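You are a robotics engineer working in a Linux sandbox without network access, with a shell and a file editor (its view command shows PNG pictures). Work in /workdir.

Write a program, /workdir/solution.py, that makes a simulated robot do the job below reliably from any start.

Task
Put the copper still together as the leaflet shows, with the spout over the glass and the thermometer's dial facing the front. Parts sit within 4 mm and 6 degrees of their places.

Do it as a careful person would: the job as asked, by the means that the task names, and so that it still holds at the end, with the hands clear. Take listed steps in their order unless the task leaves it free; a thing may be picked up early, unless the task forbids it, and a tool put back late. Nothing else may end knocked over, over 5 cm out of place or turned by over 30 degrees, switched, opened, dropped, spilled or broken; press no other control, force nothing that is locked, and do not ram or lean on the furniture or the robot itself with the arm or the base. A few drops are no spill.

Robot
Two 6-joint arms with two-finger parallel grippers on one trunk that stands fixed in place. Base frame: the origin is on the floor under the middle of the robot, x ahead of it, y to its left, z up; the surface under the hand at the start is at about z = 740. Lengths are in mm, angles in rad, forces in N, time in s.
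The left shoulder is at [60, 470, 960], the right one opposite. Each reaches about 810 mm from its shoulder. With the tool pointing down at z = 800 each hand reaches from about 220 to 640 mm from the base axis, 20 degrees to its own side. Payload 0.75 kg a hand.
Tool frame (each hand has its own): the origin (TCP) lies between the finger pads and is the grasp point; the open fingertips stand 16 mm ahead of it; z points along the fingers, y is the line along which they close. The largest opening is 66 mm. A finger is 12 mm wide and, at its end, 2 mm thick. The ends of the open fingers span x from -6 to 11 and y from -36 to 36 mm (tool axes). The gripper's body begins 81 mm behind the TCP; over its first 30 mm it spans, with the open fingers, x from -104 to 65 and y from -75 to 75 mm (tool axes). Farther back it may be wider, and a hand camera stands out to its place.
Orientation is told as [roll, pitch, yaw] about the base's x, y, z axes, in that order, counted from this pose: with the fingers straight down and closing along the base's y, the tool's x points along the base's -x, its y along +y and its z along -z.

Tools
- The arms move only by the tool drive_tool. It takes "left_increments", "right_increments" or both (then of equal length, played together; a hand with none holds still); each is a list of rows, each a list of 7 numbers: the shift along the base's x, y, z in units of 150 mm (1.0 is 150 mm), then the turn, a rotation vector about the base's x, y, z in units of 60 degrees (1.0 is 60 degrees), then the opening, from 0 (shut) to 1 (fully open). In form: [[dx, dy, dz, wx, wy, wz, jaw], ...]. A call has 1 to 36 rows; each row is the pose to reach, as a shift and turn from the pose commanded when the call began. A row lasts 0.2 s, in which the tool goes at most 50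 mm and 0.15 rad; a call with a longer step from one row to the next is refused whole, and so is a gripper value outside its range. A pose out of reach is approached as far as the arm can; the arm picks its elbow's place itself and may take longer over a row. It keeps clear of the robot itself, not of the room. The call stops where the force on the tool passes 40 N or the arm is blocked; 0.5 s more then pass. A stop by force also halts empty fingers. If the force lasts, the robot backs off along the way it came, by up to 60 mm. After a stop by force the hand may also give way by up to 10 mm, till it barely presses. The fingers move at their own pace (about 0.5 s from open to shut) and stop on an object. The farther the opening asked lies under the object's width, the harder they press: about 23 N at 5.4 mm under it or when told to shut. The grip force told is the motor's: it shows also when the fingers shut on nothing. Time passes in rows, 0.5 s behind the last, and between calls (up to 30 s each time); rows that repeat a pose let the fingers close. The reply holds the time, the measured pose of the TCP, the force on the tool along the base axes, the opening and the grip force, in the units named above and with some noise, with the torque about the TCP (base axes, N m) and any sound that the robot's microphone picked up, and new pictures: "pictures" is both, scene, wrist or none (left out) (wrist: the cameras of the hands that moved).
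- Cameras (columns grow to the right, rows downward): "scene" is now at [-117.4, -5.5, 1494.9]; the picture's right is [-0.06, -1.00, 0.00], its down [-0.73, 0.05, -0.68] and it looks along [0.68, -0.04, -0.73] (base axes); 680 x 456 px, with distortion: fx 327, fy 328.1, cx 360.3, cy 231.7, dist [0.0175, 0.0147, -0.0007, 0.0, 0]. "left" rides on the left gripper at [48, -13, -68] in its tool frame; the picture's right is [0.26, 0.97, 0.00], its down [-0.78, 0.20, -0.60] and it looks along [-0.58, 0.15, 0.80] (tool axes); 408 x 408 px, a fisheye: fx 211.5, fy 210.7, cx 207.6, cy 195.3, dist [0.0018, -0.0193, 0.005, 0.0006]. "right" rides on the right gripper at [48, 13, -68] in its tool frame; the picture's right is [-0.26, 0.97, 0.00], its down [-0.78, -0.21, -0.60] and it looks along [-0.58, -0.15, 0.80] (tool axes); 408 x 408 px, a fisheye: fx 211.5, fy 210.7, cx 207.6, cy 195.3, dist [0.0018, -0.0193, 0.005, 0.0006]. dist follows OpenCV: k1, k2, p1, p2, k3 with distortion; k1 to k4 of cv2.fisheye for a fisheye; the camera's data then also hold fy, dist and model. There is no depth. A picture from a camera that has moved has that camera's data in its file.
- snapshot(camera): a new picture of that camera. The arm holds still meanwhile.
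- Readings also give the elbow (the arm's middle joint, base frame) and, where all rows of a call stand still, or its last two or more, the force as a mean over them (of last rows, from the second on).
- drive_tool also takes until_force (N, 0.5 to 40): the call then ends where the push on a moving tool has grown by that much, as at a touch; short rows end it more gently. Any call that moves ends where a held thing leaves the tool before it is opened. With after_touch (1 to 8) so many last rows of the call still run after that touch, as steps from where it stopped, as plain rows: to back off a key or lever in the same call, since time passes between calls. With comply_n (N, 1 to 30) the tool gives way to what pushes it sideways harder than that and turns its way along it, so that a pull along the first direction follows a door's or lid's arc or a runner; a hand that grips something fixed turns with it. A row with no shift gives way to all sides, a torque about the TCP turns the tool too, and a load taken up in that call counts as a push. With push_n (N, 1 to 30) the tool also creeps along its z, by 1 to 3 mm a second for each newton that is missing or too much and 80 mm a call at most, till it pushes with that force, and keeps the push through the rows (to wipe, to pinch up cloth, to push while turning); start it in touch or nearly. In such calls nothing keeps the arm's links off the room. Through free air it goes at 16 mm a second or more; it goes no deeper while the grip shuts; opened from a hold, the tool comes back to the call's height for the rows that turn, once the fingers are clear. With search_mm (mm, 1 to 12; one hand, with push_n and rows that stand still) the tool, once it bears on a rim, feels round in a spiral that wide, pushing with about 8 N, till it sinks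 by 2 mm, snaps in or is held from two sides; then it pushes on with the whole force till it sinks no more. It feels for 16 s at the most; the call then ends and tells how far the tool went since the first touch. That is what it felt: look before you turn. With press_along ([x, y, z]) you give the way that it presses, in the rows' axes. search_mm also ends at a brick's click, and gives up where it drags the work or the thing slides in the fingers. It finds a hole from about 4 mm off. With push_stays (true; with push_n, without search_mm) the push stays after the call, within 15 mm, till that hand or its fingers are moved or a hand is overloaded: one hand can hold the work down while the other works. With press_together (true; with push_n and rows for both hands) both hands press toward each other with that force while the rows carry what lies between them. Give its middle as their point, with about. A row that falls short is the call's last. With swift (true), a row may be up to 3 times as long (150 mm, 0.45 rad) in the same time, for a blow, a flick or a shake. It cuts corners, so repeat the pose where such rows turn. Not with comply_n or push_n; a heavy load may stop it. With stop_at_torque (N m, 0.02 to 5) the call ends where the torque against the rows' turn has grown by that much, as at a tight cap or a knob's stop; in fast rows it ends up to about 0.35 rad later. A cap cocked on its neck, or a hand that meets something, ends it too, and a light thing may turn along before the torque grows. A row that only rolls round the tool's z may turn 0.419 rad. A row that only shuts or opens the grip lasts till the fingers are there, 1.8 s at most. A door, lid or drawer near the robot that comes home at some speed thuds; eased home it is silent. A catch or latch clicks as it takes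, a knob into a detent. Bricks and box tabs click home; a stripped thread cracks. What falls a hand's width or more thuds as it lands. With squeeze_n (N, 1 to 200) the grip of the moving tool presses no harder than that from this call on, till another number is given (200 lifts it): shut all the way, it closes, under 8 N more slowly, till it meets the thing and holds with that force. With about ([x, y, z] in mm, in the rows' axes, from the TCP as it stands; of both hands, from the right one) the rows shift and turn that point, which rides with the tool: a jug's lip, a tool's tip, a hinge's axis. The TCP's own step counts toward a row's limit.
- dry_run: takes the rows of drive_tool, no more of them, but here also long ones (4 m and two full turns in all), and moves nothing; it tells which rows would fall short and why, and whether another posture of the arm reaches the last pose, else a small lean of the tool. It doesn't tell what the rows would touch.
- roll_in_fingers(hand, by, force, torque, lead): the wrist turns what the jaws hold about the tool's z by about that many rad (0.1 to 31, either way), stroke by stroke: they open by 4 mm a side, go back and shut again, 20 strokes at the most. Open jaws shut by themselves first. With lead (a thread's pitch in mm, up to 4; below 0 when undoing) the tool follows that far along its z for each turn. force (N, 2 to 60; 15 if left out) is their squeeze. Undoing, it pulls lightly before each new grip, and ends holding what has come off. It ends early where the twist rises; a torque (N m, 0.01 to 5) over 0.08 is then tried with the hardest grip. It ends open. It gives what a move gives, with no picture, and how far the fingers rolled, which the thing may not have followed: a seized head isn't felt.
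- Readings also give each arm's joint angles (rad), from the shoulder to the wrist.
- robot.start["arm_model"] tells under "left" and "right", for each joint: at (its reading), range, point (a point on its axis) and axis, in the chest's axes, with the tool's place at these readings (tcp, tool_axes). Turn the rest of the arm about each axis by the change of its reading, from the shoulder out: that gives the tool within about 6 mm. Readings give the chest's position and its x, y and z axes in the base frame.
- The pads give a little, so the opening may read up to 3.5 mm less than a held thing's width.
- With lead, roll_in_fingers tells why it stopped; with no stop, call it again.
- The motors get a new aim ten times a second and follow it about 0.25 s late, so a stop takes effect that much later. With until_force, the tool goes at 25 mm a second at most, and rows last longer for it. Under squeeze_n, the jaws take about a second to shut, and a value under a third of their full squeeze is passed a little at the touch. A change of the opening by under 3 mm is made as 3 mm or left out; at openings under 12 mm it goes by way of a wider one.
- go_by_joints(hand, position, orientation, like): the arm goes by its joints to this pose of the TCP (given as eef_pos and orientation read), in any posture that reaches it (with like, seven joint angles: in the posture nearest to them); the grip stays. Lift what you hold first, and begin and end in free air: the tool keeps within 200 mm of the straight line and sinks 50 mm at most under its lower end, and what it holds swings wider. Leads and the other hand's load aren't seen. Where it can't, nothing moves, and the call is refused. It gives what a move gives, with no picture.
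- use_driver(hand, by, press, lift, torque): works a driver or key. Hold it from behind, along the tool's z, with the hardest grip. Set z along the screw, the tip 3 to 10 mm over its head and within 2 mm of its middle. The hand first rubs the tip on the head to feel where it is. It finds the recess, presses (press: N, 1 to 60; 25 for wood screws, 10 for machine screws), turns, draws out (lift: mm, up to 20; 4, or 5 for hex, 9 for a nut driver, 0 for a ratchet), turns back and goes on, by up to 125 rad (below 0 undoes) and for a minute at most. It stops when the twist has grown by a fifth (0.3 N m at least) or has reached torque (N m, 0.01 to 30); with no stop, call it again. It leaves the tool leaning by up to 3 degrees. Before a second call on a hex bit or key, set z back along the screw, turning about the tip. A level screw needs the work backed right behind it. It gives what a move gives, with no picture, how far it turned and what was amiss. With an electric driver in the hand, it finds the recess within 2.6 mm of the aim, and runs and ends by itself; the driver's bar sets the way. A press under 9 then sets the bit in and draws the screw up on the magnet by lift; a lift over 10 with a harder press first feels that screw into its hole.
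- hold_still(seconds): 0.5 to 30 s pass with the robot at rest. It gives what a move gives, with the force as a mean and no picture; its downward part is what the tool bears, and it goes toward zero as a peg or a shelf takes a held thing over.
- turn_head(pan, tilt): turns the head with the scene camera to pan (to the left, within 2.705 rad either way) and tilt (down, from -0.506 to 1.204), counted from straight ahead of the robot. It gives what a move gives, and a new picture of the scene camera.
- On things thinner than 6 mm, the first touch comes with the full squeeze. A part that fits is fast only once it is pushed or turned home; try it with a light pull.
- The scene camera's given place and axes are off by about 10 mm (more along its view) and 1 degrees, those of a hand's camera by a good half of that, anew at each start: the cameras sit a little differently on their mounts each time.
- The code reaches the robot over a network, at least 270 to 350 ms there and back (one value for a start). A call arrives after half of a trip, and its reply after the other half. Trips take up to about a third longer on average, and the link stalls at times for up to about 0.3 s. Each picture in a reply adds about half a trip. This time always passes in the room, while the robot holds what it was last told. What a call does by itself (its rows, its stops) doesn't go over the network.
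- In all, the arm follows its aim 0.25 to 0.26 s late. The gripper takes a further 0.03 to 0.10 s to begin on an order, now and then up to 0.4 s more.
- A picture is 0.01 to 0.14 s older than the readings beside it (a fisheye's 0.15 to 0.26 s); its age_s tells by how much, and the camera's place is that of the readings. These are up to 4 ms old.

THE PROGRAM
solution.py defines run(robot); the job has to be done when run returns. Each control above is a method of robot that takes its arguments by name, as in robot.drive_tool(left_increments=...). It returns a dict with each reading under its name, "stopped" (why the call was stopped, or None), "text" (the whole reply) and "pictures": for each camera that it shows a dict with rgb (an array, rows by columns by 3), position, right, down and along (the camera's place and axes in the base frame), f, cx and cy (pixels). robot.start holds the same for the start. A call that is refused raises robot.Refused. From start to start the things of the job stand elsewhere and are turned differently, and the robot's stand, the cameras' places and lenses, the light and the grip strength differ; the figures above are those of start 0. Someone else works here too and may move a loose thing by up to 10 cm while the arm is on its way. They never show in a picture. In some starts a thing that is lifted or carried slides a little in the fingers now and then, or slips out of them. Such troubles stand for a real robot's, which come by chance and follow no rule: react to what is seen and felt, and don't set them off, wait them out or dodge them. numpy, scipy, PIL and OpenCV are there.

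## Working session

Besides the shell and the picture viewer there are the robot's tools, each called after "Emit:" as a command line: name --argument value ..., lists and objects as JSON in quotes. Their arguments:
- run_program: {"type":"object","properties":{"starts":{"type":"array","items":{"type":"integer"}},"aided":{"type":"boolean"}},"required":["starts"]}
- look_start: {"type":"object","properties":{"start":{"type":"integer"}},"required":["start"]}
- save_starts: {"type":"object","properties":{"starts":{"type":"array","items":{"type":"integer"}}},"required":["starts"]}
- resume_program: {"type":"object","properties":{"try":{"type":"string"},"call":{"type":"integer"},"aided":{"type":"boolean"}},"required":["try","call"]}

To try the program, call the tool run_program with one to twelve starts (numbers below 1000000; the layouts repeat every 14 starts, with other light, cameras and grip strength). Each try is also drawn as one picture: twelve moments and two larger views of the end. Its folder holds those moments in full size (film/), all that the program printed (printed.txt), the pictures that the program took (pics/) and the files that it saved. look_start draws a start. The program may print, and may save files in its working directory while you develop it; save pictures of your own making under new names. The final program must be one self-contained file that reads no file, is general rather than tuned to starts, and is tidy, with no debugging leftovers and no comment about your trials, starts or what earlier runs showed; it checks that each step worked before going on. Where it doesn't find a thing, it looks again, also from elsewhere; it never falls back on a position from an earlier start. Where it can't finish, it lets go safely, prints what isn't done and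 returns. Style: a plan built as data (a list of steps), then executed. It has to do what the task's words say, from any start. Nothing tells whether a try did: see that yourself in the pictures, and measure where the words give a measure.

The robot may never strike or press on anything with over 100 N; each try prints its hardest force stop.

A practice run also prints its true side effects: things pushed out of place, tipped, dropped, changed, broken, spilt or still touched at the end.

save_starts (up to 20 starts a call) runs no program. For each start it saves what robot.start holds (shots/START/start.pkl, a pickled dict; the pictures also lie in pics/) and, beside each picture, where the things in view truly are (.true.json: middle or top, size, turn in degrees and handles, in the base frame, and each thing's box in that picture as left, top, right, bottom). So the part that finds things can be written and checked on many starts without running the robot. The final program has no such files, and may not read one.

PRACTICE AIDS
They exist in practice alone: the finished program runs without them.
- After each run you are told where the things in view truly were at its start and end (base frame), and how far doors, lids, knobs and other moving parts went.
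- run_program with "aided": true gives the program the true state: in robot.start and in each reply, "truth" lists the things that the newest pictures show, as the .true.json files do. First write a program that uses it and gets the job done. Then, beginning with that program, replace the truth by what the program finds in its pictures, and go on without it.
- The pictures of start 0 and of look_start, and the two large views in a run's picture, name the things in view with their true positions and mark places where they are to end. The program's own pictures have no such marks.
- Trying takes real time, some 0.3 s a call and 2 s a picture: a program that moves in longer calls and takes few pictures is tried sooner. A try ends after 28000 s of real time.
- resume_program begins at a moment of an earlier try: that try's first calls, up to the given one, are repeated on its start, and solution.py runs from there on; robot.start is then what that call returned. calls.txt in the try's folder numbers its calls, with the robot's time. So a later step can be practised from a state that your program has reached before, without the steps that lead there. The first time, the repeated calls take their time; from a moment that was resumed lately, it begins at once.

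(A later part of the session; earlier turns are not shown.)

```bash
cd /workdir; cat dev/j_act.py dev/k_run.py
```

```text
# ---------------------------------------------------------------- acting

PARKED = {hand: np.array([side * 0.6, 0, 1.45, 0, 1.65, side * 0.6]) for hand, side in zip(HANDS, (1, -1))}
SWEEP = [np.array([x, y, TABLE_Z]) for y in (450, 225, 0, -225, -450) for x in (760, 600, 400)]
DITHER = (0, 0, 1.5, -1.5, 0, 3, -3, 1.5, -1.5)  # the aim of each try at a hole, along the camera's line of sight


class Hitch(Exception):
    """A move didn't work out as planned."""


class Worker:
    """Looks for parts, takes them and sets them down, checking each move in the pictures."""

    def __init__(self, robot):
        self.robot, self.world = robot, World(robot)
        self.parked, self.missing, self.confirmed = set(), set(), set()
        self.held_width, self.twists, self.inspected = 0.0, 0, False

    def follow(self, hand, path, speed, free=True):
        world, arm, name = self.world, self.world.arms[hand], self.world.held(hand)
        self.parked.discard(hand)
        done = arm.follow(path, speed, free)
        world.sync(hand)
        if name and arm.width < 0.3 * self.held_width:
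            world.drop(name)
            raise Hitch(f"the {name} has slipped out of the fingers")
        if not done and free:
            world.doubt_near(world.place(hand)[:3, 3], 80)
            raise Hitch(f"the {hand} arm was stopped")

    def travel(self, hand, joints):
        path = route(self.world, hand, joints)
        if path is None:
            raise Hitch(f"the {hand} arm has no free way")
        self.follow(hand, path, 30.0 if self.world.held(hand) else 42.0)

    def park(self, *hands):
        for hand in hands:
            if hand not in self.parked:
                self.travel(hand, PARKED[hand])
                self.parked.add(hand)

    def reach(self, hand, gripper):
        """Brings the gripper to a pose, or as near as the arm can, with the other arm out of the way."""
        self.park(*(other for other in HANDS if other != hand))
        self.travel(hand, np.clip(drawn_in(self.world, hand, gripper), JOINT_LOW, JOINT_HIGH))

    def glide(self, hand, grippers, speed, free):
        """Goes through these poses, or as near as the arm can."""
        joints = self.world.arms[hand].joints
        path = joints + np.cumsum(wrap(np.diff([joints, *drawn_in(self.world, hand, np.array(grippers), 603.0)], axis=0)), 0)
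        self.follow(hand, np.clip(path, JOINT_LOW - 0.04, JOINT_HIGH + 0.04), speed, free)

    def nudge(self, hand, gripper, speed=10.0, free=True, via=None):
        """A short move, straight or by way of another pose."""
        here = self.world.place(hand) if via is None else via
        count = int(np.max(np.divide(gap(here, gripper), (30, 0.2)))) + 1
        self.glide(hand, [blend(here, gripper, k / count) for k in range(via is None, count + 1)], speed, free)

    def view(self, point, distance, tried, facing=None, floor=SAFE_HEIGHT):
        """Puts a hand's camera where it sees the point, from another side than those tried; returns the hand, if one can."""
        for hand, gripper in viewpoints(self.world, point, distance, floor, tried, facing):
            if route(self.world, hand, self.world.joints_for(hand, gripper)):
                self.reach(hand, gripper)
                self.open_wide(hand)
                tried.append(self.world.place(f"{hand} camera")[:3, 3])
                return hand
        return None

    def open_wide(self, hand):
        if self.world.arms[hand].opening < MAX_OPENING:
            self.world.arms[hand].set_jaws(MAX_OPENING)

    def survey(self):
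        """Finds the parts from above, and learns where each hand's camera and fingers truly are."""
        world = self.world
        for hand in HANDS:
            self.follow(hand, [PARKED[hand]], 42.0)
        self.parked.update(HANDS)
        self.robot.turn_head(pan=0.0, tilt=0.75)
        world.overview([name for name in KIT if name != "thermometer"])
        for hand, side in zip(HANDS, (1, -1)):
            for x, y, lean in ((360, 130, 10), (500, 250, 25), (400, 400, 0)):
                turn = rot_z(np.arctan2(side * (y - 470), x - 60)) @ rot_y(-lean * DEG)
                self.reach(hand, pose((x, side * y, TABLE_Z + 210), turn @ FINGERS_DOWN))
                world.arms[hand].set_jaws(15.0 if x == 500 else MAX_OPENING)
                world.look(hand)

    def account(self, *needed):
        """Makes sure where everything is, and insists on the needed parts."""
        for name in KIT:
            if name != "leaflet" and self.world.trust.get(name) != SURE and (name in needed or name not in self.missing):
                if not self.locate(name):
                    self.missing.add(name)
                    if name in needed:
                        raise Hitch(f"the {name} can't be found")

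    def floor(self, name):
        """How low a hand may go for a look: low only when it is known where everything else is."""
        return 50 if all(self.world.trust.get(other) == SURE for other in KIT if other not in (name, "leaflet")) else SAFE_HEIGHT

    def locate(self, name):
        """Looks for a part where it was last seen or has its perch, then with the head's camera, then all over the table."""
        world, refuted = self.world, []
        likely = [world.centre(name)] if name in world.trust else []
        likely += [world.perch(name)[:3, 3]] if world.perch(name) is not None else []
        world.album = []
        if name in world.trust and self.confirm(name):
            return True
        sweep = sorted(SWEEP, key=lambda spot: np.linalg.norm(spot - likely[0])) if likely else SWEEP
        for spot in likely + ([] if name == "thermometer" else [None] * 3) + sweep:
            if spot is None:
                self.park(*HANDS)
                found = world.overview([name], refuted)
            else:
                spot, world.album = np.r_[spot[:2], TABLE_Z], []
                hand = self.view(spot, 190, [], floor=self.floor(name))
                if hand is None:
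                    continue
                world.look(hand)
                found = world.find(world.picture, name, spot, 190, refuted)
            if found:
                refuted.append(world.centre(name))
                if self.confirm(name):
                    return True
        return False

    def confirm(self, name):
        """Looks at a part from near until two views agree on its pose, and forgets it if they don't."""
        world, part, tried, misses = self.world, KIT[name], [], 0
        if world.frames.parent[name] == "base":
            world.frames.loosen(name, variance(1.5, 2))
        while len(tried) < 8 and misses < 2:
            before, centre, known = world.place(name), world.centre(name), world.trust[name] > ROUGH
            facing = None
            if name == "thermometer" and (world.dial_odds <= 1 or world.frames.parent[name]):
                facing = before[:3, int(world.dial_odds <= 1 or len(tried) % 2)]
            hand = self.view(centre, 60 + 0.7 * part.shape.radius, tried, facing, self.floor(name) if known else SAFE_HEIGHT)
            if hand is None:
                break
            seen, seated = name in world.look(hand, name), world.stacked(name)
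            if not (seen and seated):
                seen = world.find(world.picture, name, centre, 130)
            far, turn = gap(before, part.likest(world.place(name), before))
            note(f"    confirm {name}: seen {seen} moved {far:.1f} {turn / DEG:.1f} settled {seen and world.settled(name)}", err(name, world.place(name)))  # DEV
            if seen and known and far < 5 and turn < 8 * DEG and world.settled(name) and len(tried) > seated:
                world.trust[name] = SURE
                self.confirmed.add(name)
                return True
            misses += not seen or (far > 40 and len(tried) > 2)
        world.forget(name)
        return False

    def take(self, name, hand, grip, width, swivel):
        """Grips a part as planned."""
        world, planned = self.world, self.world.place(name)
        arm, part = world.arms[hand], KIT[name]

        def grasp(back):
            place = part.likest(world.place(name), planned)
            far, turn = gap(place, planned)
            if far > 12 or turn > 10 * DEG:
                raise Hitch(f"the {name} has moved")
            return backed(swivelled(place, swivel) @ grip, back)

        self.reach(hand, grasp(80))
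        arm.set_jaws(opening_for(width, TAKING))
        for back in (28, 0, 0, 0, 0):
            if name not in world.look(hand, name):
                world.doubt(name)
                self.nudge(hand, backed(world.place(hand), APPROACH - back))
                raise Hitch(f"the {name} isn't where it was")
            far, turn = gap(world.place(hand), grasp(back))
            note(f"    approach {back}: off {far:.1f} mm {turn / DEG:.1f} deg", untwist(inverse(grasp(back)) @ world.place(hand))[:3])  # DEV
            if not back and far < 2.5 and turn < 2 * DEG:
                break
            self.nudge(hand, grasp(back), 10.0, back > 0 or far > 15)
        world.touched.add(name)
        self.confirmed, self.inspected = set(), False
        arm.set_jaws(0)
        world.sync(hand)
        hold = inverse(world.place(hand)) @ swivelled(part.likest(world.place(name), planned), swivel)
        hold[1, 3] -= carry(hold, grip[:3, 3])[1]
        note(f"    closed: width {arm.width:.1f} of {width}, grip off", untwist(inverse(grip) @ inverse(hold)) / (1, 1, 1, DEG, DEG, DEG))  # DEV
        if not max(width - 6.5, 0.3) < arm.width < width + 4:
            world.doubt(name)
            arm.set_jaws(opening_for(width, TAKING))
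            self.nudge(hand, backed(world.place(hand)))
            raise Hitch(f"the fingers missed the {name}")
        self.held_width = arm.width
        world.frames.put(name, hand, hold, variance(1.2, 2.0 + abs(swivel) / DEG / 3))

    def lift(self, hand):
        """Raises the held part till it hangs clear, however it swings in the fingers."""
        world, name = self.world, self.world.held(hand)
        start = world.lowest(name)
        for _ in range(4):
            self.nudge(hand, shifted(world.place(hand), LOW_CARRY * UP), 8.0)
            self.watch(hand)
            if world.lowest(name) > start + LOW_CARRY / 2:
                break

    def watch(self, hand, *near):
        """Looks at the held part and at the things that it is to meet, and makes sure that it is still held."""
        world, name = self.world, self.world.held(hand)
        world.look(hand, name, *near)
        if name in world.picture.missed:
            raise Hitch(f"the {name} doesn't show in the fingers")

    def awaits(self, station):
        """Whether the newest picture shows a part's place where it is expected."""
        world, picture = self.world, self.world.picture
        shown = any(name in KIT and (name in station.near or world.frames.parent[name] in station.near) for name in picture.seen)
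        return not station.near or shown and not picture.missed & (set(station.near) - {"trivet"})

    def holding(self, hand, station, height, aside=0.0):
        """The gripper's pose that has the held part that high over its place."""
        return shifted(station.place(self.world), height * UP + aside) @ self.world.frames.between(hand, self.world.held(hand))

    def steer(self, hand, station, height, aside, speed, free, via=None):
        """Moves the held part to that height over its place and looks; tells how far it is off sideways, and how high."""
        world, name, gripper = self.world, self.world.held(hand), self.holding(hand, station, height, aside)
        if gap(world.place(hand), gripper)[1] > 25 * DEG or not within_reach(world, hand, gripper):
            raise Hitch(f"the {name} has slid in the fingers")
        self.nudge(hand, gripper, speed, free, via)
        if not free:
            world.jostle(*station.near)
        self.watch(hand, *station.near)
        note("    to", height, aside, "off", (world.place(name) - station.place(world))[:3, 3], world.arms[hand].reply[f"{hand}_contact_force"], dev_seat(name))  # DEV
        return station.miss(world, shifted(world.place(name), -aside))

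    def set_down(self, hand, station):
        """Lowers the held part into its place, tries again a little aside where it catches, and lets go."""
        world, name, entry = self.world, self.world.held(hand), station.entry
        note("  to", station.parent, station.local[:3, 3], round(heading(station.local) / DEG))  # DEV
        self.reach(hand, self.holding(hand, station, entry + HOVER))
        self.watch(hand, *station.near)
        sight, shown = unit((world.place(name) - world.place(f"{hand} camera"))[:3, 3] * (1, 1, 0)), self.awaits(station)
        for attempt, aside in enumerate(np.outer(DITHER, sight)):
            for _ in range(5):
                askew = gap(world.place(name), station.place(world))[1] > 6 * DEG
                sideways, high = self.steer(hand, station, entry + (HOVER if askew else 6), aside, 10.0, True)
                shown = shown or self.awaits(station)
                if not shown or sideways < 2.5 and abs(high - entry - 6) < 4:
                    break
            if not shown:
                break
            via = self.holding(hand, station, entry + 2, aside)
            if entry > 8:
                sideways, high = self.steer(hand, station, entry - 6, aside, 4.0, False, via)
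                via = None
            for press in (PRESS, 2.5 * PRESS) if entry <= 8 or high < entry - 2.5 else ():
                sideways, high = self.steer(hand, station, -press, aside, 4.0, False, via)
                if high < max(2.0 + 0.3 * attempt, entry / 2 * (press > PRESS)):
                    return self.let_go(hand, station)
                if high > entry - 2.5 and sideways > 1.5:
                    break
                via = None
            self.nudge(hand, shifted(world.place(hand), (0, 0, entry + 6 - high)), 5.0)
        world.doubt(*station.near)
        raise Hitch(f"the {name} doesn't go into its place")

    def ease(self, hand, station):
        """Stands a part that is loose in its hole upright on its foot, so that nothing tips it when it is let go."""
        if SOFT:  # DEV
            self.world.arms[hand].set_jaws(0, squeeze_n=SOFT)  # DEV
        for attempt in range(8):
            sideways, high = self.steer(hand, station, -REST, 0.0, 4.0, False)
            note(f"    ease {sideways:.2f} {high:.1f}", dev_seat("thermometer"))  # DEV
            if sideways < 0.6 + 0.1 * attempt and high < 0.8 + 0.2 * attempt:
                break

    def let_go(self, hand, station):
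        """Opens the fingers, backs off and sees how the part has settled."""
        world, arm, name = self.world, self.world.arms[hand], self.world.held(hand)
        if station.loose:
            self.ease(hand, station)
        arm.set_jaws(opening_for(arm.width + 2, TAKING if station.loose else LEAVING))
        note("    opened", dev_seat(name))  # DEV
        place, goal = world.place(name), station.place(world)
        place = pose((*place[:2, 3], goal[2, 3]), turn_onto(place[:3, :3] @ goal[2, :3], UP) @ place[:3, :3])
        cov = on_table(KIT[name], place, 1.2, 1.5) + variance(0.3, 2.5 if name == "thermometer" else 0.8)
        world.frames.put(name, station.parent, inverse(world.place(station.parent)) @ place, cov)
        self.nudge(hand, backed(world.place(hand)), 8.0)
        world.jostle(*station.near)
        if name not in world.look(hand, name, *station.near) or station.loose:
            world.doubt(name)
        note("    released", dev_seat(name))  # DEV
        if SOFT and station.loose:  # DEV
            arm.set_jaws(arm.opening, squeeze_n=200)  # DEV

    def turn_in_place(self, name, goal):
        """Turns a part that stands loose in its hole toward the goal, and stands it up."""
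        world, plan = self.world, Moves(self.world, name).twist(goal)
        if plan is None:
            world.doubt(name)
            raise Hitch(f"no hand can turn the {name}")
        (hand, *choice), stations = plan
        self.take(name, hand, *choice)
        self.twists += 1
        self.watch(hand, *goal.near)
        self.glide(hand, [self.holding(hand, station, 1.0) for station in stations], 10.0, False)
        self.watch(hand, *goal.near)
        self.let_go(hand, stations[-1])

    def bring(self, name, goals, stopovers=list):
        """Moves a part to one of its goals or to a stopover on the way there, or else moves away what hinders that."""
        world = self.world
        moves, hand = Moves(world, name, goals, stopovers), world.frames.parent[name]
        if hand not in HANDS:
            choice = moves.first_grip()
            if choice is None:
                blocker = moves.blocker()
                if blocker:
                    return self.bring(blocker, table_stations(world, blocker, name))
                world.doubt(name)
                raise Hitch(f"no hand can move the {name}")
            hand = choice[0]
            self.take(name, *choice)
            self.lift(hand)
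        station = moves.destination(hand)
        if station is None:
            world.doubt(name)
            raise Hitch(f"the {name} can't be set down in this grip")
        self.set_down(hand, station)

    def put_away(self):
        """Sets down on the table whatever a hand holds."""
        world = self.world
        for hand in HANDS:
            name = world.held(hand)
            if name:
                world.look(hand, name)
            if name and name not in world.picture.missed:
                station = Moves(world, name, table_stations(world, name)).destination(hand)
                if station:
                    self.set_down(hand, station)
            if world.held(hand):
                self.lower_blindly(hand)

    def lower_blindly(self, hand):
        """Takes a part that is held in an unknown way down to a free spot on the table, and lets go there."""
        world, name = self.world, self.world.held(hand)
        gripper = world.place(hand)
        spots, cramp = free_spots(world, name)
        spot = spots[np.argmin(np.linalg.norm(spots - gripper[:3, 3], axis=1) + 3 * cramp)]
        lowest = min(world.lowest(name), gripper[2, 3] - 25)
        gripper = shifted(gripper, (*(spot - world.centre(name))[:2], TABLE_Z - lowest))
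        self.reach(hand, shifted(gripper, (0, 0, 2 * LOW_CARRY)))
        self.nudge(hand, gripper, 4.0, False)
        world.drop(name)
        self.open_wide(hand)
        self.nudge(hand, backed(world.place(hand)), 8.0)


# ---------------------------------------------------------------- the job

MOST_ATTEMPTS = 16
MOST_OFF, MOST_ASKEW = 3.5, 4.5 * DEG


class Survey:
    text = "find the base and the parts"

    @staticmethod
    def done(worker):
        return worker.world.table is not None

    @staticmethod
    def attempt(worker):
        worker.survey()


class Seat:
    """One step of the leaflet: a part, its place on the base, the turns of it that are as good,
    and the part that covers it later."""

    def __init__(self, name, at, entry, turns=1, mates=(), loose=False, under=None):
        self.name, self.text, self.under = name, f"put the {name} in its place", under
        self.needed = [name, "base", *(other for _, other, _ in mates)]
        station = Station("base", pose(at), entry, mates, loose)
        self.goals = [station.turned(k * 2 * np.pi / turns) for k in range(turns)]

    def done(self, worker):
        world = worker.world
        if any(world.trust.get(name) != SURE for name in self.needed) or world.frames.parent[self.name] in HANDS:
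            return False
        place, goal = world.frames.between(self.name, "base"), self.goals[0]
        sideways, high = goal.miss(world, world.place(self.name))
        tilt, turn = np.arccos(min(place[2, 2], 1)), wrap(heading(place), 2 * np.pi / len(self.goals)) * (len(self.goals) < ROUND)
        dev_check(self.name, f"{sideways:.1f} {high:.1f} mm tilt {tilt / DEG:.1f} turn {turn / DEG:.1f}")  # DEV
        if goal.loose:
            patience, apart = max(worker.twists - 2, 0), np.hypot(*(world.frames.between(self.name, "pipe") - WELL)[:2, 3])
            dev_check("lean", f"apart {apart:.2f}")  # DEV
            return max(sideways, abs(high)) < MOST_OFF and apart < 1.8 + 0.4 * patience and abs(turn) < (3 + 0.4 * patience) * DEG
        return max(sideways, abs(high)) < MOST_OFF and max(tilt, abs(turn)) < MOST_ASKEW or world.roofed(self.name)

    def topmost(self, world):
        """The step whose part has to come off before this one's can be moved; this step if none."""
        above = next((step for step in PLAN if isinstance(step, Seat) and step.name == self.under), None)
        if above and above.name in world.trust and above.goals[0].miss(world, world.place(above.name))[0] < 25:
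            return above.topmost(world)
        return self

    def attempt(self, worker):
        world = worker.world
        if world.frames.parent.get(self.name) == "base" and self.name not in worker.confirmed:
            world.doubt(self.name)
        if self.name not in map(world.held, HANDS) or any(world.trust.get(name) != SURE for name in self.needed):
            worker.put_away()
            worker.account(*self.needed)
            if next_step(worker) is not self:
                return
        top, goal = self.topmost(world), self.goals[0]
        if top is not self:
            worker.bring(top.name, table_stations(world, top.name))
        elif goal.loose and world.frames.parent[self.name] not in HANDS and max(goal.miss(world, world.place(self.name))) < MOST_OFF + 2:
            worker.turn_in_place(self.name, goal)
        else:
            turned = [goal.turned(a, REGRIP_COST + abs(a)) for a in np.arange(-150, 181, 30) * DEG if goal.loose and a]
            worker.bring(self.name, self.goals + turned, lambda: table_stations(world, self.name))


class Inspect:
    text = "check the whole still"

    @staticmethod
    def done(worker):
        return worker.inspected

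    @staticmethod
    def attempt(worker):
        world, tried = worker.world, []
        for point, distance in (((-85, 0, 90), 170), ((90, 0, 70), 170), ((-40, 0, 240), 130)):
            hand = worker.view(carry(world.place("base"), point), distance, tried, world.place("base")[:3, 1])
            if hand:
                world.look(hand)
        worker.inspected = True


PLAN = [
    Survey,
    Seat("burner", (-85, 0, 16.3), 4, ROUND, under="trivet"),
    Seat("trivet", (-85, 0, 8.2), 8, 3, under="pot"),
    Seat("pot", (-85, 0, 58), 8, 2, [((0, 0, 0), "trivet", (0, 0, 50))], under="head"),
    Seat("head", (-85, 0, 134), 12, ROUND, [((0, 0, 11.6), "pot", (0, 0, 87.6))], under="pipe"),
    Seat("glass", (131.3, 0, 16.3), 4, ROUND, under="bucket"),
    Seat("bucket", (55.1, 0, 72.6), 6, under="pipe"),
    Seat("pipe", (-15, 0, 164), 12, 1, [((-PIN_X, 0, 48.2), "head", (0, 0, 77.9)), ((PIN_X, 0, 12.2), "bucket", (0, 0, 103.6))],
         under="thermometer"),
    Seat("thermometer", (-55, 0, 280), 13, 1, [((0, 0, -20.8), "pipe", (-40, 0, 95.4))], loose=True),
    Inspect,
]


def next_step(worker):
    return next((step for step in PLAN if not step.done(worker)), None)


def run(robot):
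    worker = Worker(robot)
    worker = dev_resume(worker)  # DEV
    attempts = dict.fromkeys(PLAN, 0)
    while step := next_step(worker):
        if attempts[step] == MOST_ATTEMPTS:
            break
        attempts[step] += 1
        dev_checkpoint(worker, step)  # DEV
        try:
            step.attempt(worker)
        except (Hitch, robot.Refused) as hitch:
            note("HITCH", hitch)  # DEV
    for action in (worker.put_away, lambda: worker.park(*HANDS)):
        try:
            action()
        except (Hitch, robot.Refused) as hitch:
            print(hitch)
    for step in PLAN:
        if not step.done(worker):
            print("Not done:", step.text)
```

```bash
cd /workdir; cat dev/h_world.py dev/f_track.py
```

```text
# ---------------------------------------------------------------- what the robot knows

ROUGH, SEEN, SURE = range(3)  # how well a part's pose is known
DIAL_MARKS = 0.06  # unevenness of the light on a face from which it counts as the dial
PERCHES = {"pipe": pose((-27.5, 0, 12)), "thermometer": pose((94, 0, 46.5))}  # in the holder
WELL = pose((-40, 0, 116))  # the thermometer's place in the pipe


def on_table(part, place, shift, turn):
    """Covariance of a part's pose when it may lie anywhere near, but flat on the table."""
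    spin = 0 if part.symmetry == ROUND and place[2, 2] > 0.99 else turn
    to_own = transfer(pose(rot=place[:3, :3].T))
    return to_own @ variance((shift, shift, 0.3), (0.2, 0.2, spin)) @ to_own.T


class World:
    """The arms, the cameras and the parts, with their poses kept up to date from pictures."""

    def __init__(self, robot):
        self.robot, self.frames = robot, Frames()
        self.arms = {hand: Arm(robot, hand) for hand in HANDS}
        self.mounts, self.synced, self.trust = {}, {}, {}
        self.table, self.picture, self.touched = None, None, set()
        self.album, self.lead, self.dial_odds = [], 0.0, 0.0  # the views of the thermometer, and what they tell
        self.frames.put("scene camera", None, np.eye(4), variance((8, 8, 12), 1.0))
        for hand, arm in self.arms.items():
            chain = [(f"{hand} stand", variance(6, 0.6))]
            chain += [(f"{hand} joint {k}", variance(0, 2.2 * np.eye(3)[axis])) for k, (_, axis) in enumerate(JOINTS)]
            chain += [(f"{hand} flange", variance(3, 1.5)), (hand, SWAY), (f"{hand} camera", variance((4, 4, 5), 0.6))]
            for (name, cov), parent in zip(chain, [None] + [name for name, _ in chain]):
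                self.frames.put(name, parent, np.eye(4), cov)
            self.mounts[hand] = inverse(arm.tool) @ Picture(robot.start["pictures"][hand]).told
            self.frames.given[f"{hand} stand"] = pose(SHOULDER[hand])
            self.frames.given[f"{hand} flange"] = pose(FINGERS_AT + (0, 0, WRIST_TO_TCP))
            self.frames.given[f"{hand} camera"] = pose(-FINGERS_AT) @ self.mounts[hand]
            self.synced[hand] = arm.joints
            self.sync(hand)

    def place(self, name):
        return self.frames.place(name)

    def parts(self):
        return [name for name in KIT if name in self.trust]

    def centre(self, name):
        return carry(self.place(name), KIT[name].shape.centre)

    def lowest(self, name):
        return carry(self.place(name), KIT[name].coarse)[:, 2].min()

    def held(self, hand):
        return next((name for name in self.parts() if self.frames.parent[name] == hand), None)

    def sync(self, hand):
        joints = self.arms[hand].joints
        self.frames.fade(hand, np.exp(-np.abs(joints - self.synced[hand]).max() / 0.4), SWAY)
        self.synced[hand] = joints
        for k, angle in enumerate(joints):
            self.frames.given[f"{hand} joint {k}"] = link(k, angle)

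    def calibration(self, hand):
        """What lies before and behind the nominal arm, and the offsets of its joints."""
        own = self.frames.own
        before = self.place(f"{hand} stand") @ pose(-SHOULDER[hand])
        behind = pose(FINGERS_AT) @ own[f"{hand} flange"] @ own[hand]
        return before, behind, np.array([rot_log(own[f"{hand} joint {k}"][:3, :3]).sum() for k in range(6)])

    def joints_for(self, hand, grippers):
        before, behind, offsets = self.calibration(hand)
        return joints_for(hand, inverse(before) @ grippers @ inverse(behind)) - offsets

    def grippers_at(self, hand, path):
        before, behind, offsets = self.calibration(hand)
        return before @ tool_at(hand, path + offsets) @ behind

    def shape(self, name):
        return jaws(round(4 * self.arms[name].width) / 4) if name in HANDS else KIT[name].shape

    def bodies(self, eye, but=None):
        """The posed shapes that may show in a camera."""
        bodies = [(self.shape(name), self.place(name)) for name in (*self.parts(), *HANDS) if name != but]
        return bodies + [(PLATFORM, np.eye(4))] + [(PALM, self.place(hand)) for hand in HANDS if eye != f"{hand} camera"]

    def obstacles(self, but=None):
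        things = [(KIT[name].shape, self.place(name)) for name in self.parts() if name != but]
        return things + [(PLATFORM, np.eye(4))]

    def snapshot(self, camera):
        reply = self.robot.snapshot(camera=camera)
        picture = Picture(reply["pictures"][camera])
        picture.eye, picture.seen, picture.missed, self.picture = f"{camera} camera", {}, set(), picture
        if camera in HANDS:
            self.arms[camera].joints = joints_for(camera, picture.told @ inverse(self.mounts[camera]))
            self.sync(camera)
        else:
            self.frames.given[picture.eye] = picture.told
        dev_shot(self, picture, reply)  # DEV
        return picture

    def fit(self, picture, name, looseness=0.0, start=None):
        cov = self.frames.spread(name, picture.eye) + looseness
        others = self.bodies(picture.eye, name)
        return Fit(picture, self.place(picture.eye), self.shape(name), others, self.place(name), cov, start)

    def accept(self, picture, name, fit):
        dev_fit(self, picture, name, fit)  # DEV
        self.frames.update(name, picture.eye, inverse(self.place(picture.eye)) @ fit.place, fit.weight, fit.pull)
        picture.seen[name] = fit
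        if name == "thermometer" and picture.fisheye:
            self.read_dial(picture)

    def track(self, picture, name, may_jump=False):
        """Corrects a pose from the picture, and notes in it whether the thing showed where it was expected."""
        fit, held = self.fit(picture, name), self.frames.parent[name] in HANDS
        if may_jump and (held or fit.support < 0.55 or fit.surprise > MOST_SURPRISE):
            jump = variance(4, 6) if KIT[name].pinches else on_table(KIT[name], self.place(name), 5, 3)
            loose = self.fit(picture, name, jump)
            if loose.support > max(fit.support + (0.08 if held else 0.15), FIRM_SUPPORT) or fit.surprise > MOST_SURPRISE:
                note("      jump", name, f"{fit.support:.2f} {fit.surprise:.1f} -> {loose.support:.2f}", untwist(inverse(self.place(name)) @ loose.place) / (1, 1, 1, DEG, DEG, DEG))  # DEV
                self.frames.loosen(name, jump)
                fit = loose
        if fit.support > GOOD_SUPPORT and fit.surprise < MOST_SURPRISE:
            return self.accept(picture, name, fit)
        dev_miss(self, picture, name, fit)  # DEV
        if fit.count > (20 if held else 80) and name in KIT and picture.fisheye and not POOR_SUPPORT < fit.support <= GOOD_SUPPORT:
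            picture.missed.add(name)

    def swing(self, picture, name):
        """Looks for a held part that has swung round between the fingers."""
        hand = self.frames.parent[name]
        pinch, camera, others = self.place(hand) @ pose((0, 0, FINGERTIP - 6)), self.place(picture.eye), self.bodies(picture.eye, name)
        places = [pinch @ pose(rot=rot_y(a)) @ inverse(pinch) @ self.place(name) for a in np.arange(-108, 109, 12) * DEG]
        fit = max((Fit(picture, camera, KIT[name].shape, others, place, variance(5, 6)) for place in places),
                  key=lambda fit: fit.support * min(fit.count, 60))
        note("      swing", name, f"{fit.support:.2f}", untwist(inverse(self.place(name)) @ fit.place) / (1, 1, 1, DEG, DEG, DEG))  # DEV
        if fit.support > FIRM_SUPPORT:
            self.frames.put(name, hand, inverse(self.place(hand)) @ fit.place, variance(5, 6))
            self.accept(picture, name, fit)
            picture.missed.discard(name)

    def perch(self, name):
        """The place that the holder has for a part, if any."""
        return self.place("holder") @ PERCHES[name] if name in PERCHES and "holder" in self.trust else None

    def stacked(self, name):
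        """Whether a part sits on the base, or is the base with parts on it."""
        return any(self.frames.parent[other] == "base" for other in (self.parts() if name == "base" else [name]))

    def possible(self, name, place):
        """Whether the table or the holder can bear a part in this pose; a laden base isn't turned round."""
        if name == "base" and self.stacked(name):
            return gap(place, self.place(name))[1] < 90 * DEG
        if self.perch(name) is None:
            return True
        if carry(place, KIT[name].cloud)[:, 2].min() > TABLE_Z + 6:
            return np.linalg.norm((self.perch(name) - place)[:2, 3]) < 22
        return np.any(np.abs(carry(inverse(self.place("holder")), place[:3, 3]))[:2] > (117, 32))

    def search(self, picture, name, area, rests, loose, refuted):
        """The likeliest pose of a part in the area: its merit, the pose before the fit, its covariance and the fit."""
        part, camera, others = KIT[name], self.place(picture.eye), self.bodies(picture.eye, name)
        search = Search(picture, camera, others, self.table, part, area, carry(rests[0], part.shape.centre)[2])
        found = [(score, place) for score, place in search.candidates(rests, 3 if loose else 6, refuted)
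                 if loose or self.possible(name, place)]
        top = max([score for score, _ in found], default=0)

        def examine(place):
            cov = variance(15, 12) if loose else on_table(part, place, 30, 15)
            self.frames.put("guess", None, place, cov)
            fit = Fit(picture, camera, part.shape, others, place, self.frames.spread("guess", picture.eye), place)
            merit = fit.support + (0.4 if picture.fisheye else 1.0) * search.slide(fit.place, 0)[0] / top
            dev_trial(name, merit, place, fit)  # DEV
            return merit, place, cov, fit

        trials = [examine(place) for score, place in found[:20 if loose else 10] if score > max(0.3 * top, 0)]
        if trials and part.symmetry != ROUND and part.pinches and not loose:
            _, place, _, fit = max(trials, key=lambda trial: trial[0])
            for _, spun in search.spins(fit.place):
                trials.append(examine(pose((*spun[:2, 3], place[2, 3]), rot_z(heading(spun @ inverse(place))) @ place[:3, :3])))
        return max(trials, key=lambda trial: trial[0], default=None)

    def search_faint(self, picture, area, refuted):
        """Like `search`, for the thermometer, whose edges only stand out over several pictures."""
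        part, picture.camera, picture.others = KIT["thermometer"], self.place(picture.eye), self.bodies(picture.eye, "thermometer")
        self.album = [*self.album[-5:], picture]
        charts = [Chart(view, view.camera, view.others, self.table, area, TABLE_Z + 12, 3) for view in self.album]
        spots = charts[0].spots(sum(chart.roundness(view) for chart, view in zip(charts, self.album)), 17, 6, refuted)
        starts = [shifted(part.rests[k], (*spot, 0)) for spot in spots for k in (0, 1, 3)]
        hosts = {"holder": PERCHES["thermometer"], "thermometer": np.eye(4)} | ({"pipe": WELL} if "thermometer" in self.touched else {})
        starts += [self.place(name) @ local for name, local in hosts.items() if self.trust.get(name)]
        place, count, rival = poll(self.album, part, starts or part.rests[:1], self.obstacles("thermometer"))
        self.lead, cov = count - rival, variance(2, 5) if "thermometer" in self.touched else on_table(part, place, 2, 8)
        self.frames.put("guess", None, place, cov)
        note(f"      poll {len(self.album)} views {count:.0f}/{rival:.0f}", err("thermometer", place))  # DEV
        return count, place, cov, Fit(picture, picture.camera, part.shape, picture.others, place, self.frames.spread("guess", picture.eye), place)

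    def find(self, picture, name, centre=None, reach=0.0, refuted=()):
        """Searches the table, or the area round `centre`, for a part and tracks it; tells whether it showed."""
        part, area = KIT[name], self.table if centre is None else centre[:2] + np.array([[-reach], [reach]])
        aloft, faint = centre is not None and centre[2] > TABLE_Z + 75 and name in self.touched, name == "thermometer"
        if faint:
            best = self.search_faint(picture, area, refuted)
        else:
            perched = [shifted(part.rests[0], PERCHES[name][:3, 3] * UP)] if self.perch(name) is not None else []
            rests = part.rests if name in self.touched else part.rests[:1]
            best = None if aloft else self.search(picture, name, area, rests + perched, False, refuted)
        if name in self.touched and part.pinches and (best is None or best[3].support < (0.5 if faint else 0.8)):
            rests = [shifted(rest, UP * (centre[2] - carry(rest, part.shape.centre)[2] if aloft else 6)) for rest in part.tumbles]
            other = self.search(picture, name, area, rests, True, refuted)
            if best is None or other and other[3].support > best[3].support + 0.1:
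                best = other
        if best is None or best[3].support < (GOOD_SUPPORT if faint else FIRM_SUPPORT if picture.fisheye else GOOD_SUPPORT / 3):
            return False
        _, place, cov, fit = best
        alike = part.likest(fit.place, self.place(name)) if name in self.trust else None
        near = alike is not None and np.all(np.less(gap(alike, self.place(name)), (6, 20 * DEG) if faint else (40, 30 * DEG)))
        again = self.fit(picture, name, start=alike) if near else not fit.shows_turn and picture.seen.get(name)
        if not (again and again.surprise < MOST_SURPRISE and again.support > fit.support - (0.15 if faint or not near else 0.04)):
            self.forget(name)
            self.frames.put(name, None, place, cov)
            self.accept(picture, name, fit)
        elif name not in picture.seen:
            self.accept(picture, name, again)
        self.trust[name] = max(self.trust.get(name, ROUGH), SEEN if picture.fisheye else ROUGH)
        return True

    def settled(self, name):
        """Whether the newest picture leaves no doubt about which way a part is turned."""
        turns = np.diag(self.frames.spread(name, self.picture.eye))[3:5 if KIT[name].symmetry == ROUND else 6]
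        if name == "thermometer":
            plain = self.dial_odds > 1 and (self.frames.parent[name] or len(self.album) > (2 if self.lead > 6 else 4))
            turns = turns[2:] if self.frames.parent[name] else turns
        else:
            plain = KIT[name].symmetry == ROUND or name in self.picture.seen and self.picture.seen[name].shows_turn
        return plain and turns.max() < ((1.5 if self.frames.parent[name] else 4) * DEG) ** 2

    def roofed(self, name):
        """Whether a part stands under the pot, where it hardly shows and can't get away."""
        if name not in ("burner", "trivet") or self.frames.parent[name] != "base" or not self.trust.get("pot"):
            return False
        over = self.place("pot")[:3, 3] - self.place(name)[:3, 3]
        return np.hypot(*over[:2]) < 20 and over[2] > 30

    def doubt(self, *names):
        for name in names:
            if name in self.trust and not self.roofed(name):
                self.trust[name] = min(self.trust[name], SEEN)

    def doubt_near(self, point, reach):
        near = [name for name in self.parts() if name != "leaflet" and self.frames.parent[name] not in HANDS
                and np.linalg.norm((self.centre(name) - point)[:2]) < reach + KIT[name].shape.radius]
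        self.doubt(*near)
        self.touched.update(near)

    def forget(self, name):
        self.trust.pop(name, None)
        if name == "thermometer":
            self.dial_odds = 0.0

    def drop(self, name):
        """Reckons with a part having fallen from where it was last known to be."""
        below = self.centre(name) * (1, 1, 0)
        self.forget(name)
        self.frames.put(name, None, shifted(KIT[name].rests[0], below), variance(100, 90))
        self.trust[name] = ROUGH
        self.doubt_near(below, 120)

    def jostle(self, *names):
        """Allows for these things having shifted a little at a touch."""
        for name in set(names):
            self.frames.loosen(name, variance(0.3, 0.3) if KIT[name].pinches else on_table(KIT[name], self.place(name), 0.5, 0.2) / 2)

    def pin_stem(self):
        """Turns the estimate of a thermometer that stands in the well about its middle, till the stem is in the well too."""
        if not (self.trust.get("thermometer") and self.trust.get("pipe")):
            return
        middle, foot = carry(self.frames.between("thermometer", "pipe"), (0, 0, 0)), carry(WELL, (0, 0, -29))
        turn = turn_onto(UP, -carry(self.frames.between("pipe", "thermometer"), foot))
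        if np.abs(middle - WELL[:3, 3]).max() < 5 and turn[2, 2] > np.cos(14 * DEG):
            self.frames.own["thermometer"] = self.frames.own["thermometer"] @ pose(rot=turn)

    def read_dial(self, picture):
        """Tells the thermometer's dial from its plain back by the marks on it, and turns the estimate to suit."""
        camera, place = self.place(picture.eye), self.place("thermometer")
        eye = carry(inverse(place), camera[:3, 3])
        x, z = np.mgrid[-13:13.1, -13:13.1].reshape(2, -1)
        face = np.c_[x, np.full(len(x), 5.6 * np.sign(eye[1])), z][np.hypot(x, z) < 13.2]
        pixels, rays = picture.project(carry(inverse(camera) @ place, face)), carry(place, face) - camera[:3, 3]
        depth = cast_all(self.bodies(picture.eye, "thermometer"), camera[:3, 3], unit(rays))[0]
        shown = picture.inside(pixels) & (depth > np.linalg.norm(rays, axis=1))
        size = shown.mean() * abs(unit(eye)[1]) * (150 / np.linalg.norm(eye)) ** 2
        if shown.mean() < 0.9 or abs(unit(eye)[1]) < 0.35 or size < 0.25:
            return
        light = np.log(picture.sample(pixels[shown])[:, 1] + 14)
        trend = np.c_[face[shown], face[shown] ** 2]
        marks = np.std(light - trend @ np.linalg.lstsq(trend, light, rcond=None)[0])
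        self.dial_odds += np.clip(2 * np.log(marks / DIAL_MARKS), -1.5, 1.5) * -np.sign(eye[1])
        note(f"      dial marks {marks:.3f} size {size:.2f} side {np.sign(eye[1])} odds {self.dial_odds:.1f}", dev_side(self, picture))  # DEV
        if self.dial_odds < 0:
            self.frames.respin("thermometer", pose(rot=rot_z(np.pi)))
            self.dial_odds *= -1

    def prominence(self, picture, name):
        """How large a part shows in a picture, roughly."""
        points = carry(self.frames.between(name, picture.eye), KIT[name].coarse)
        shown = picture.inside(picture.project(points), 12).mean()
        return shown, np.sqrt(shown) * KIT[name].shape.radius / np.linalg.norm(points, axis=1).mean()

    def look(self, hand, *focus):
        """Takes a picture with a hand's camera and corrects all that shows in it; returns the names of those things."""
        picture, held = self.snapshot(hand), self.held(hand)
        if held:
            self.frames.loosen(held, variance(0.3, 0.4))
            self.track(picture, held, True)
            if held not in picture.seen:
                self.swing(picture, held)
        else:
            self.track(picture, hand)
        sizes = {name: self.prominence(picture, name) for name in self.parts() if name not in ("leaflet", held)}
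        for name in sorted(sizes, key=lambda name: -sizes[name][1]):
            shown, size = sizes[name]
            if self.trust[name] > ROUGH and (size > 0.09 or name in focus):
                self.track(picture, name, name in focus)
                if name in picture.missed and (shown > 0.9 or name in focus):
                    self.doubt(name)
            elif name not in (*self.touched, *focus, "thermometer") and shown > (0.85 if KIT[name].pinches else 0.55) and size > 0.12:
                self.find(picture, name, self.centre(name), 60)
        self.pin_stem()
        dev_looked(self, picture, picture.seen, focus)  # DEV
        return picture.seen

    def overview(self, names, refuted=()):
        """Roughly places these parts from a picture of the whole table; returns those that showed."""
        picture = self.snapshot("scene")
        if self.table is None:
            self.table = table_corners(picture, self.place(picture.eye))
        for name in self.parts():
            if self.trust[name] == SURE and self.frames.parent[name] not in HANDS:
                self.track(picture, name)
        found = []
        for name in names:
            perch = None if name in self.touched or refuted else self.perch(name)
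            if self.find(picture, name, None if perch is None else perch[:3, 3], 40, refuted):
                found.append(name)
        dev_looked(self, picture, picture.seen, list(names))  # DEV
        return found


# ---------------------------------------------------------------- keeping track of where things are

SWAY = variance(0.6, 0.22)  # the share of an arm's error that changes with its posture
FIT_ERROR = variance(0.25, 0.35)
POOR_SUPPORT, GOOD_SUPPORT, FIRM_SUPPORT, MOST_SURPRISE = 0.22, 0.33, 0.45, 5.0
TRIAL_STARTS = np.random.default_rng(0).normal(size=(900, 6)) * np.linspace(0, 1.6, 900)[:, None] ** 0.5


class Frames:
    """Kalman filter over a tree of frames. Each stands at parent @ given @ own, of which `own` is estimated."""

    def __init__(self):
        self.parent, self.given, self.own, self.slot = {}, {}, {}, {}
        self.cov = np.zeros((0, 0))

    def put(self, name, parent, place, cov):
        """Starts the estimate of a frame afresh; `place` counts from its parent."""
        if name not in self.slot:
            self.slot[name] = slice(len(self.cov), len(self.cov) + 6)
            self.cov = np.pad(self.cov, (0, 6))
        slot = self.slot[name]
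        self.cov[slot], self.cov[:, slot] = 0, 0
        self.cov[slot, slot] = cov
        self.parent[name], self.given[name], self.own[name] = parent, np.eye(4), place

    def loosen(self, name, cov):
        self.cov[self.slot[name], self.slot[name]] += cov

    def respin(self, name, turn):
        """Tells the same estimate in axes that are turned by `turn`."""
        slot, back = self.slot[name], transfer(inverse(turn))
        self.own[name] = self.own[name] @ turn
        self.cov[slot] = back @ self.cov[slot]
        self.cov[:, slot] = self.cov[:, slot] @ back.T

    def fade(self, name, keep, cov):
        """Lets a passing error die away to the share `keep`, while a new one of size `cov` takes over."""
        self.own[name] = twist(keep * untwist(self.own[name]))
        self.cov[self.slot[name]] *= keep
        self.cov[:, self.slot[name]] *= keep
        self.loosen(name, (1 - keep ** 2) * cov)

    def place(self, name):
        return np.eye(4) if name is None else self.place(self.parent[name]) @ self.given[name] @ self.own[name]

    def between(self, name, other):
        return inverse(self.place(other)) @ self.place(name)

    def leverage(self, name, other):
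        """How the errors of all frames move `name` against `other`, told in the frame `name`."""
        rows = np.zeros((6, len(self.cov)))
        for frame, sign in ((name, 1), (other, -1)):
            while frame:
                rows[:, self.slot[frame]] += sign * transfer(self.place(frame))
                frame = self.parent[frame]
        return transfer(inverse(self.place(name))) @ rows

    def spread(self, name, other):
        rows = self.leverage(name, other)
        return rows @ self.cov @ rows.T

    def update(self, name, other, seen, weight, pull):
        """Takes in that `name` is near `seen` against `other`; a motion m from there costs m'Wm / 2 - pull'm."""
        soften = np.linalg.inv(np.eye(6) + weight @ FIT_ERROR)
        weight, pull, rows = soften @ weight, soften @ pull, self.leverage(name, other)
        cross, before, step = self.cov @ rows.T, dict(self.own), np.zeros(len(self.cov))
        gain = cross @ np.linalg.inv(np.eye(6) + weight @ rows @ cross)
        for _ in range(3):
            step = gain @ (pull - weight @ (untwist(inverse(seen) @ self.between(name, other)) - rows @ step))
            self.own = {frame: own @ twist(step[self.slot[frame]]) for frame, own in before.items()}
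        self.cov -= gain @ weight @ cross.T
        self.cov = (self.cov + self.cov.T) / 2


class Fit:
    """The pose at which a shape's edges best agree with a picture, given where it is expected."""

    def __init__(self, picture, camera, shape, others, expected, cov, start=None):
        self.place, self.support, self.count, self.surprise = expected if start is None else start, 0.0, 0, 0.0
        cov = cov + FIT_ERROR
        prior = np.linalg.inv(cov)
        roam = cov if start is None else np.linalg.inv(prior + np.linalg.inv(variance(5, 5)))
        for _ in range(4):
            edges = Edges(picture, camera, shape, self.place, [*others, (shape, self.place)])
            if len(edges) < 14:
                self.support, self.count = 0.0, 0
                return
            lever = np.c_[edges.pull, np.cross(edges.points - self.place[:3, 3], edges.pull)]
            rows = (lever.reshape(-1, 3) @ self.place[:3, :3]).reshape(-1, 6)
            reach = int(np.clip(3 * np.percentile(np.sum(rows @ roam * rows, 1), 85) ** 0.5, 3, 26))
            edges.search(picture, reach)
            mean = untwist(inverse(self.place) @ expected)
            width = max(reach / 7, 1.5)
            starts = self.best_starts(edges, rows, roam, width) if reach > 4 else [np.zeros(6)]
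            _, step, shift, weight, pull = max((self.settle(edges, rows, mean, prior, s, width) for s in starts),
                                               key=lambda result: result[0])
            self.at = self.place  # DEV
            self.place, self.weight, self.pull = self.place @ twist(step), weight, pull - weight @ step
            borne_out = edges.support(shift, 1.0)
            self.support, self.count = borne_out.mean(), len(edges)
            self.shows_turn = np.sum(rows[:, 5] ** 2 * (borne_out - GOOD_SUPPORT)) > 60
            self.surprise = np.sqrt((step - mean) @ prior @ (step - mean))
            self.edges = edges  # DEV
            if np.percentile(np.abs(shift), 90) < 1.5:
                return
            roam = np.linalg.inv(prior + weight / 30)

    @staticmethod
    def best_starts(edges, rows, roam, width):
        trials = TRIAL_STARTS @ np.linalg.cholesky(roam).T
        some = slice(None, None, len(edges) // 70 + 1)
        scores = edges.support(trials @ rows[some].T, 1.3 * width, some).mean(1)
        return [trials[0], *trials[np.argsort(-scores)[:4]]]

    @staticmethod
    def settle(edges, rows, mean, prior, start, width):
        """Pairs edges and solves in turn. Two more unknowns let the outline swell by size and by glare."""
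        rows = np.c_[rows, 0.2 * np.linalg.norm(edges.pull, axis=1), 0.15 * np.clip(edges.contrast[:, 0], -1, 1)]
        step, firm = np.r_[start, 0, 0], np.eye(8)
        firm[:6, :6] = prior
        for width in np.geomspace(1.3 * width, 0.9, 7):
            offset, trust = edges.pair(rows @ step, width)
            weighted = rows * (trust / (2 + 4 * width ** 2))[:, None]
            weight, pull = weighted.T @ rows, weighted.T @ offset
            step = np.linalg.solve(weight + firm, pull + np.r_[prior @ mean, 0, 0])
        shift, stray = rows @ step, step[:6] - mean
        score = edges.support(shift, 1.2).sum() / 3 - stray @ prior @ stray / 2
        spare = weight[:6, 6:] @ np.linalg.inv(weight[6:, 6:] + np.eye(2))
        return score, step[:6], shift, weight[:6, :6] - spare @ weight[6:, :6], pull[:6] - spare @ pull[6:]
```

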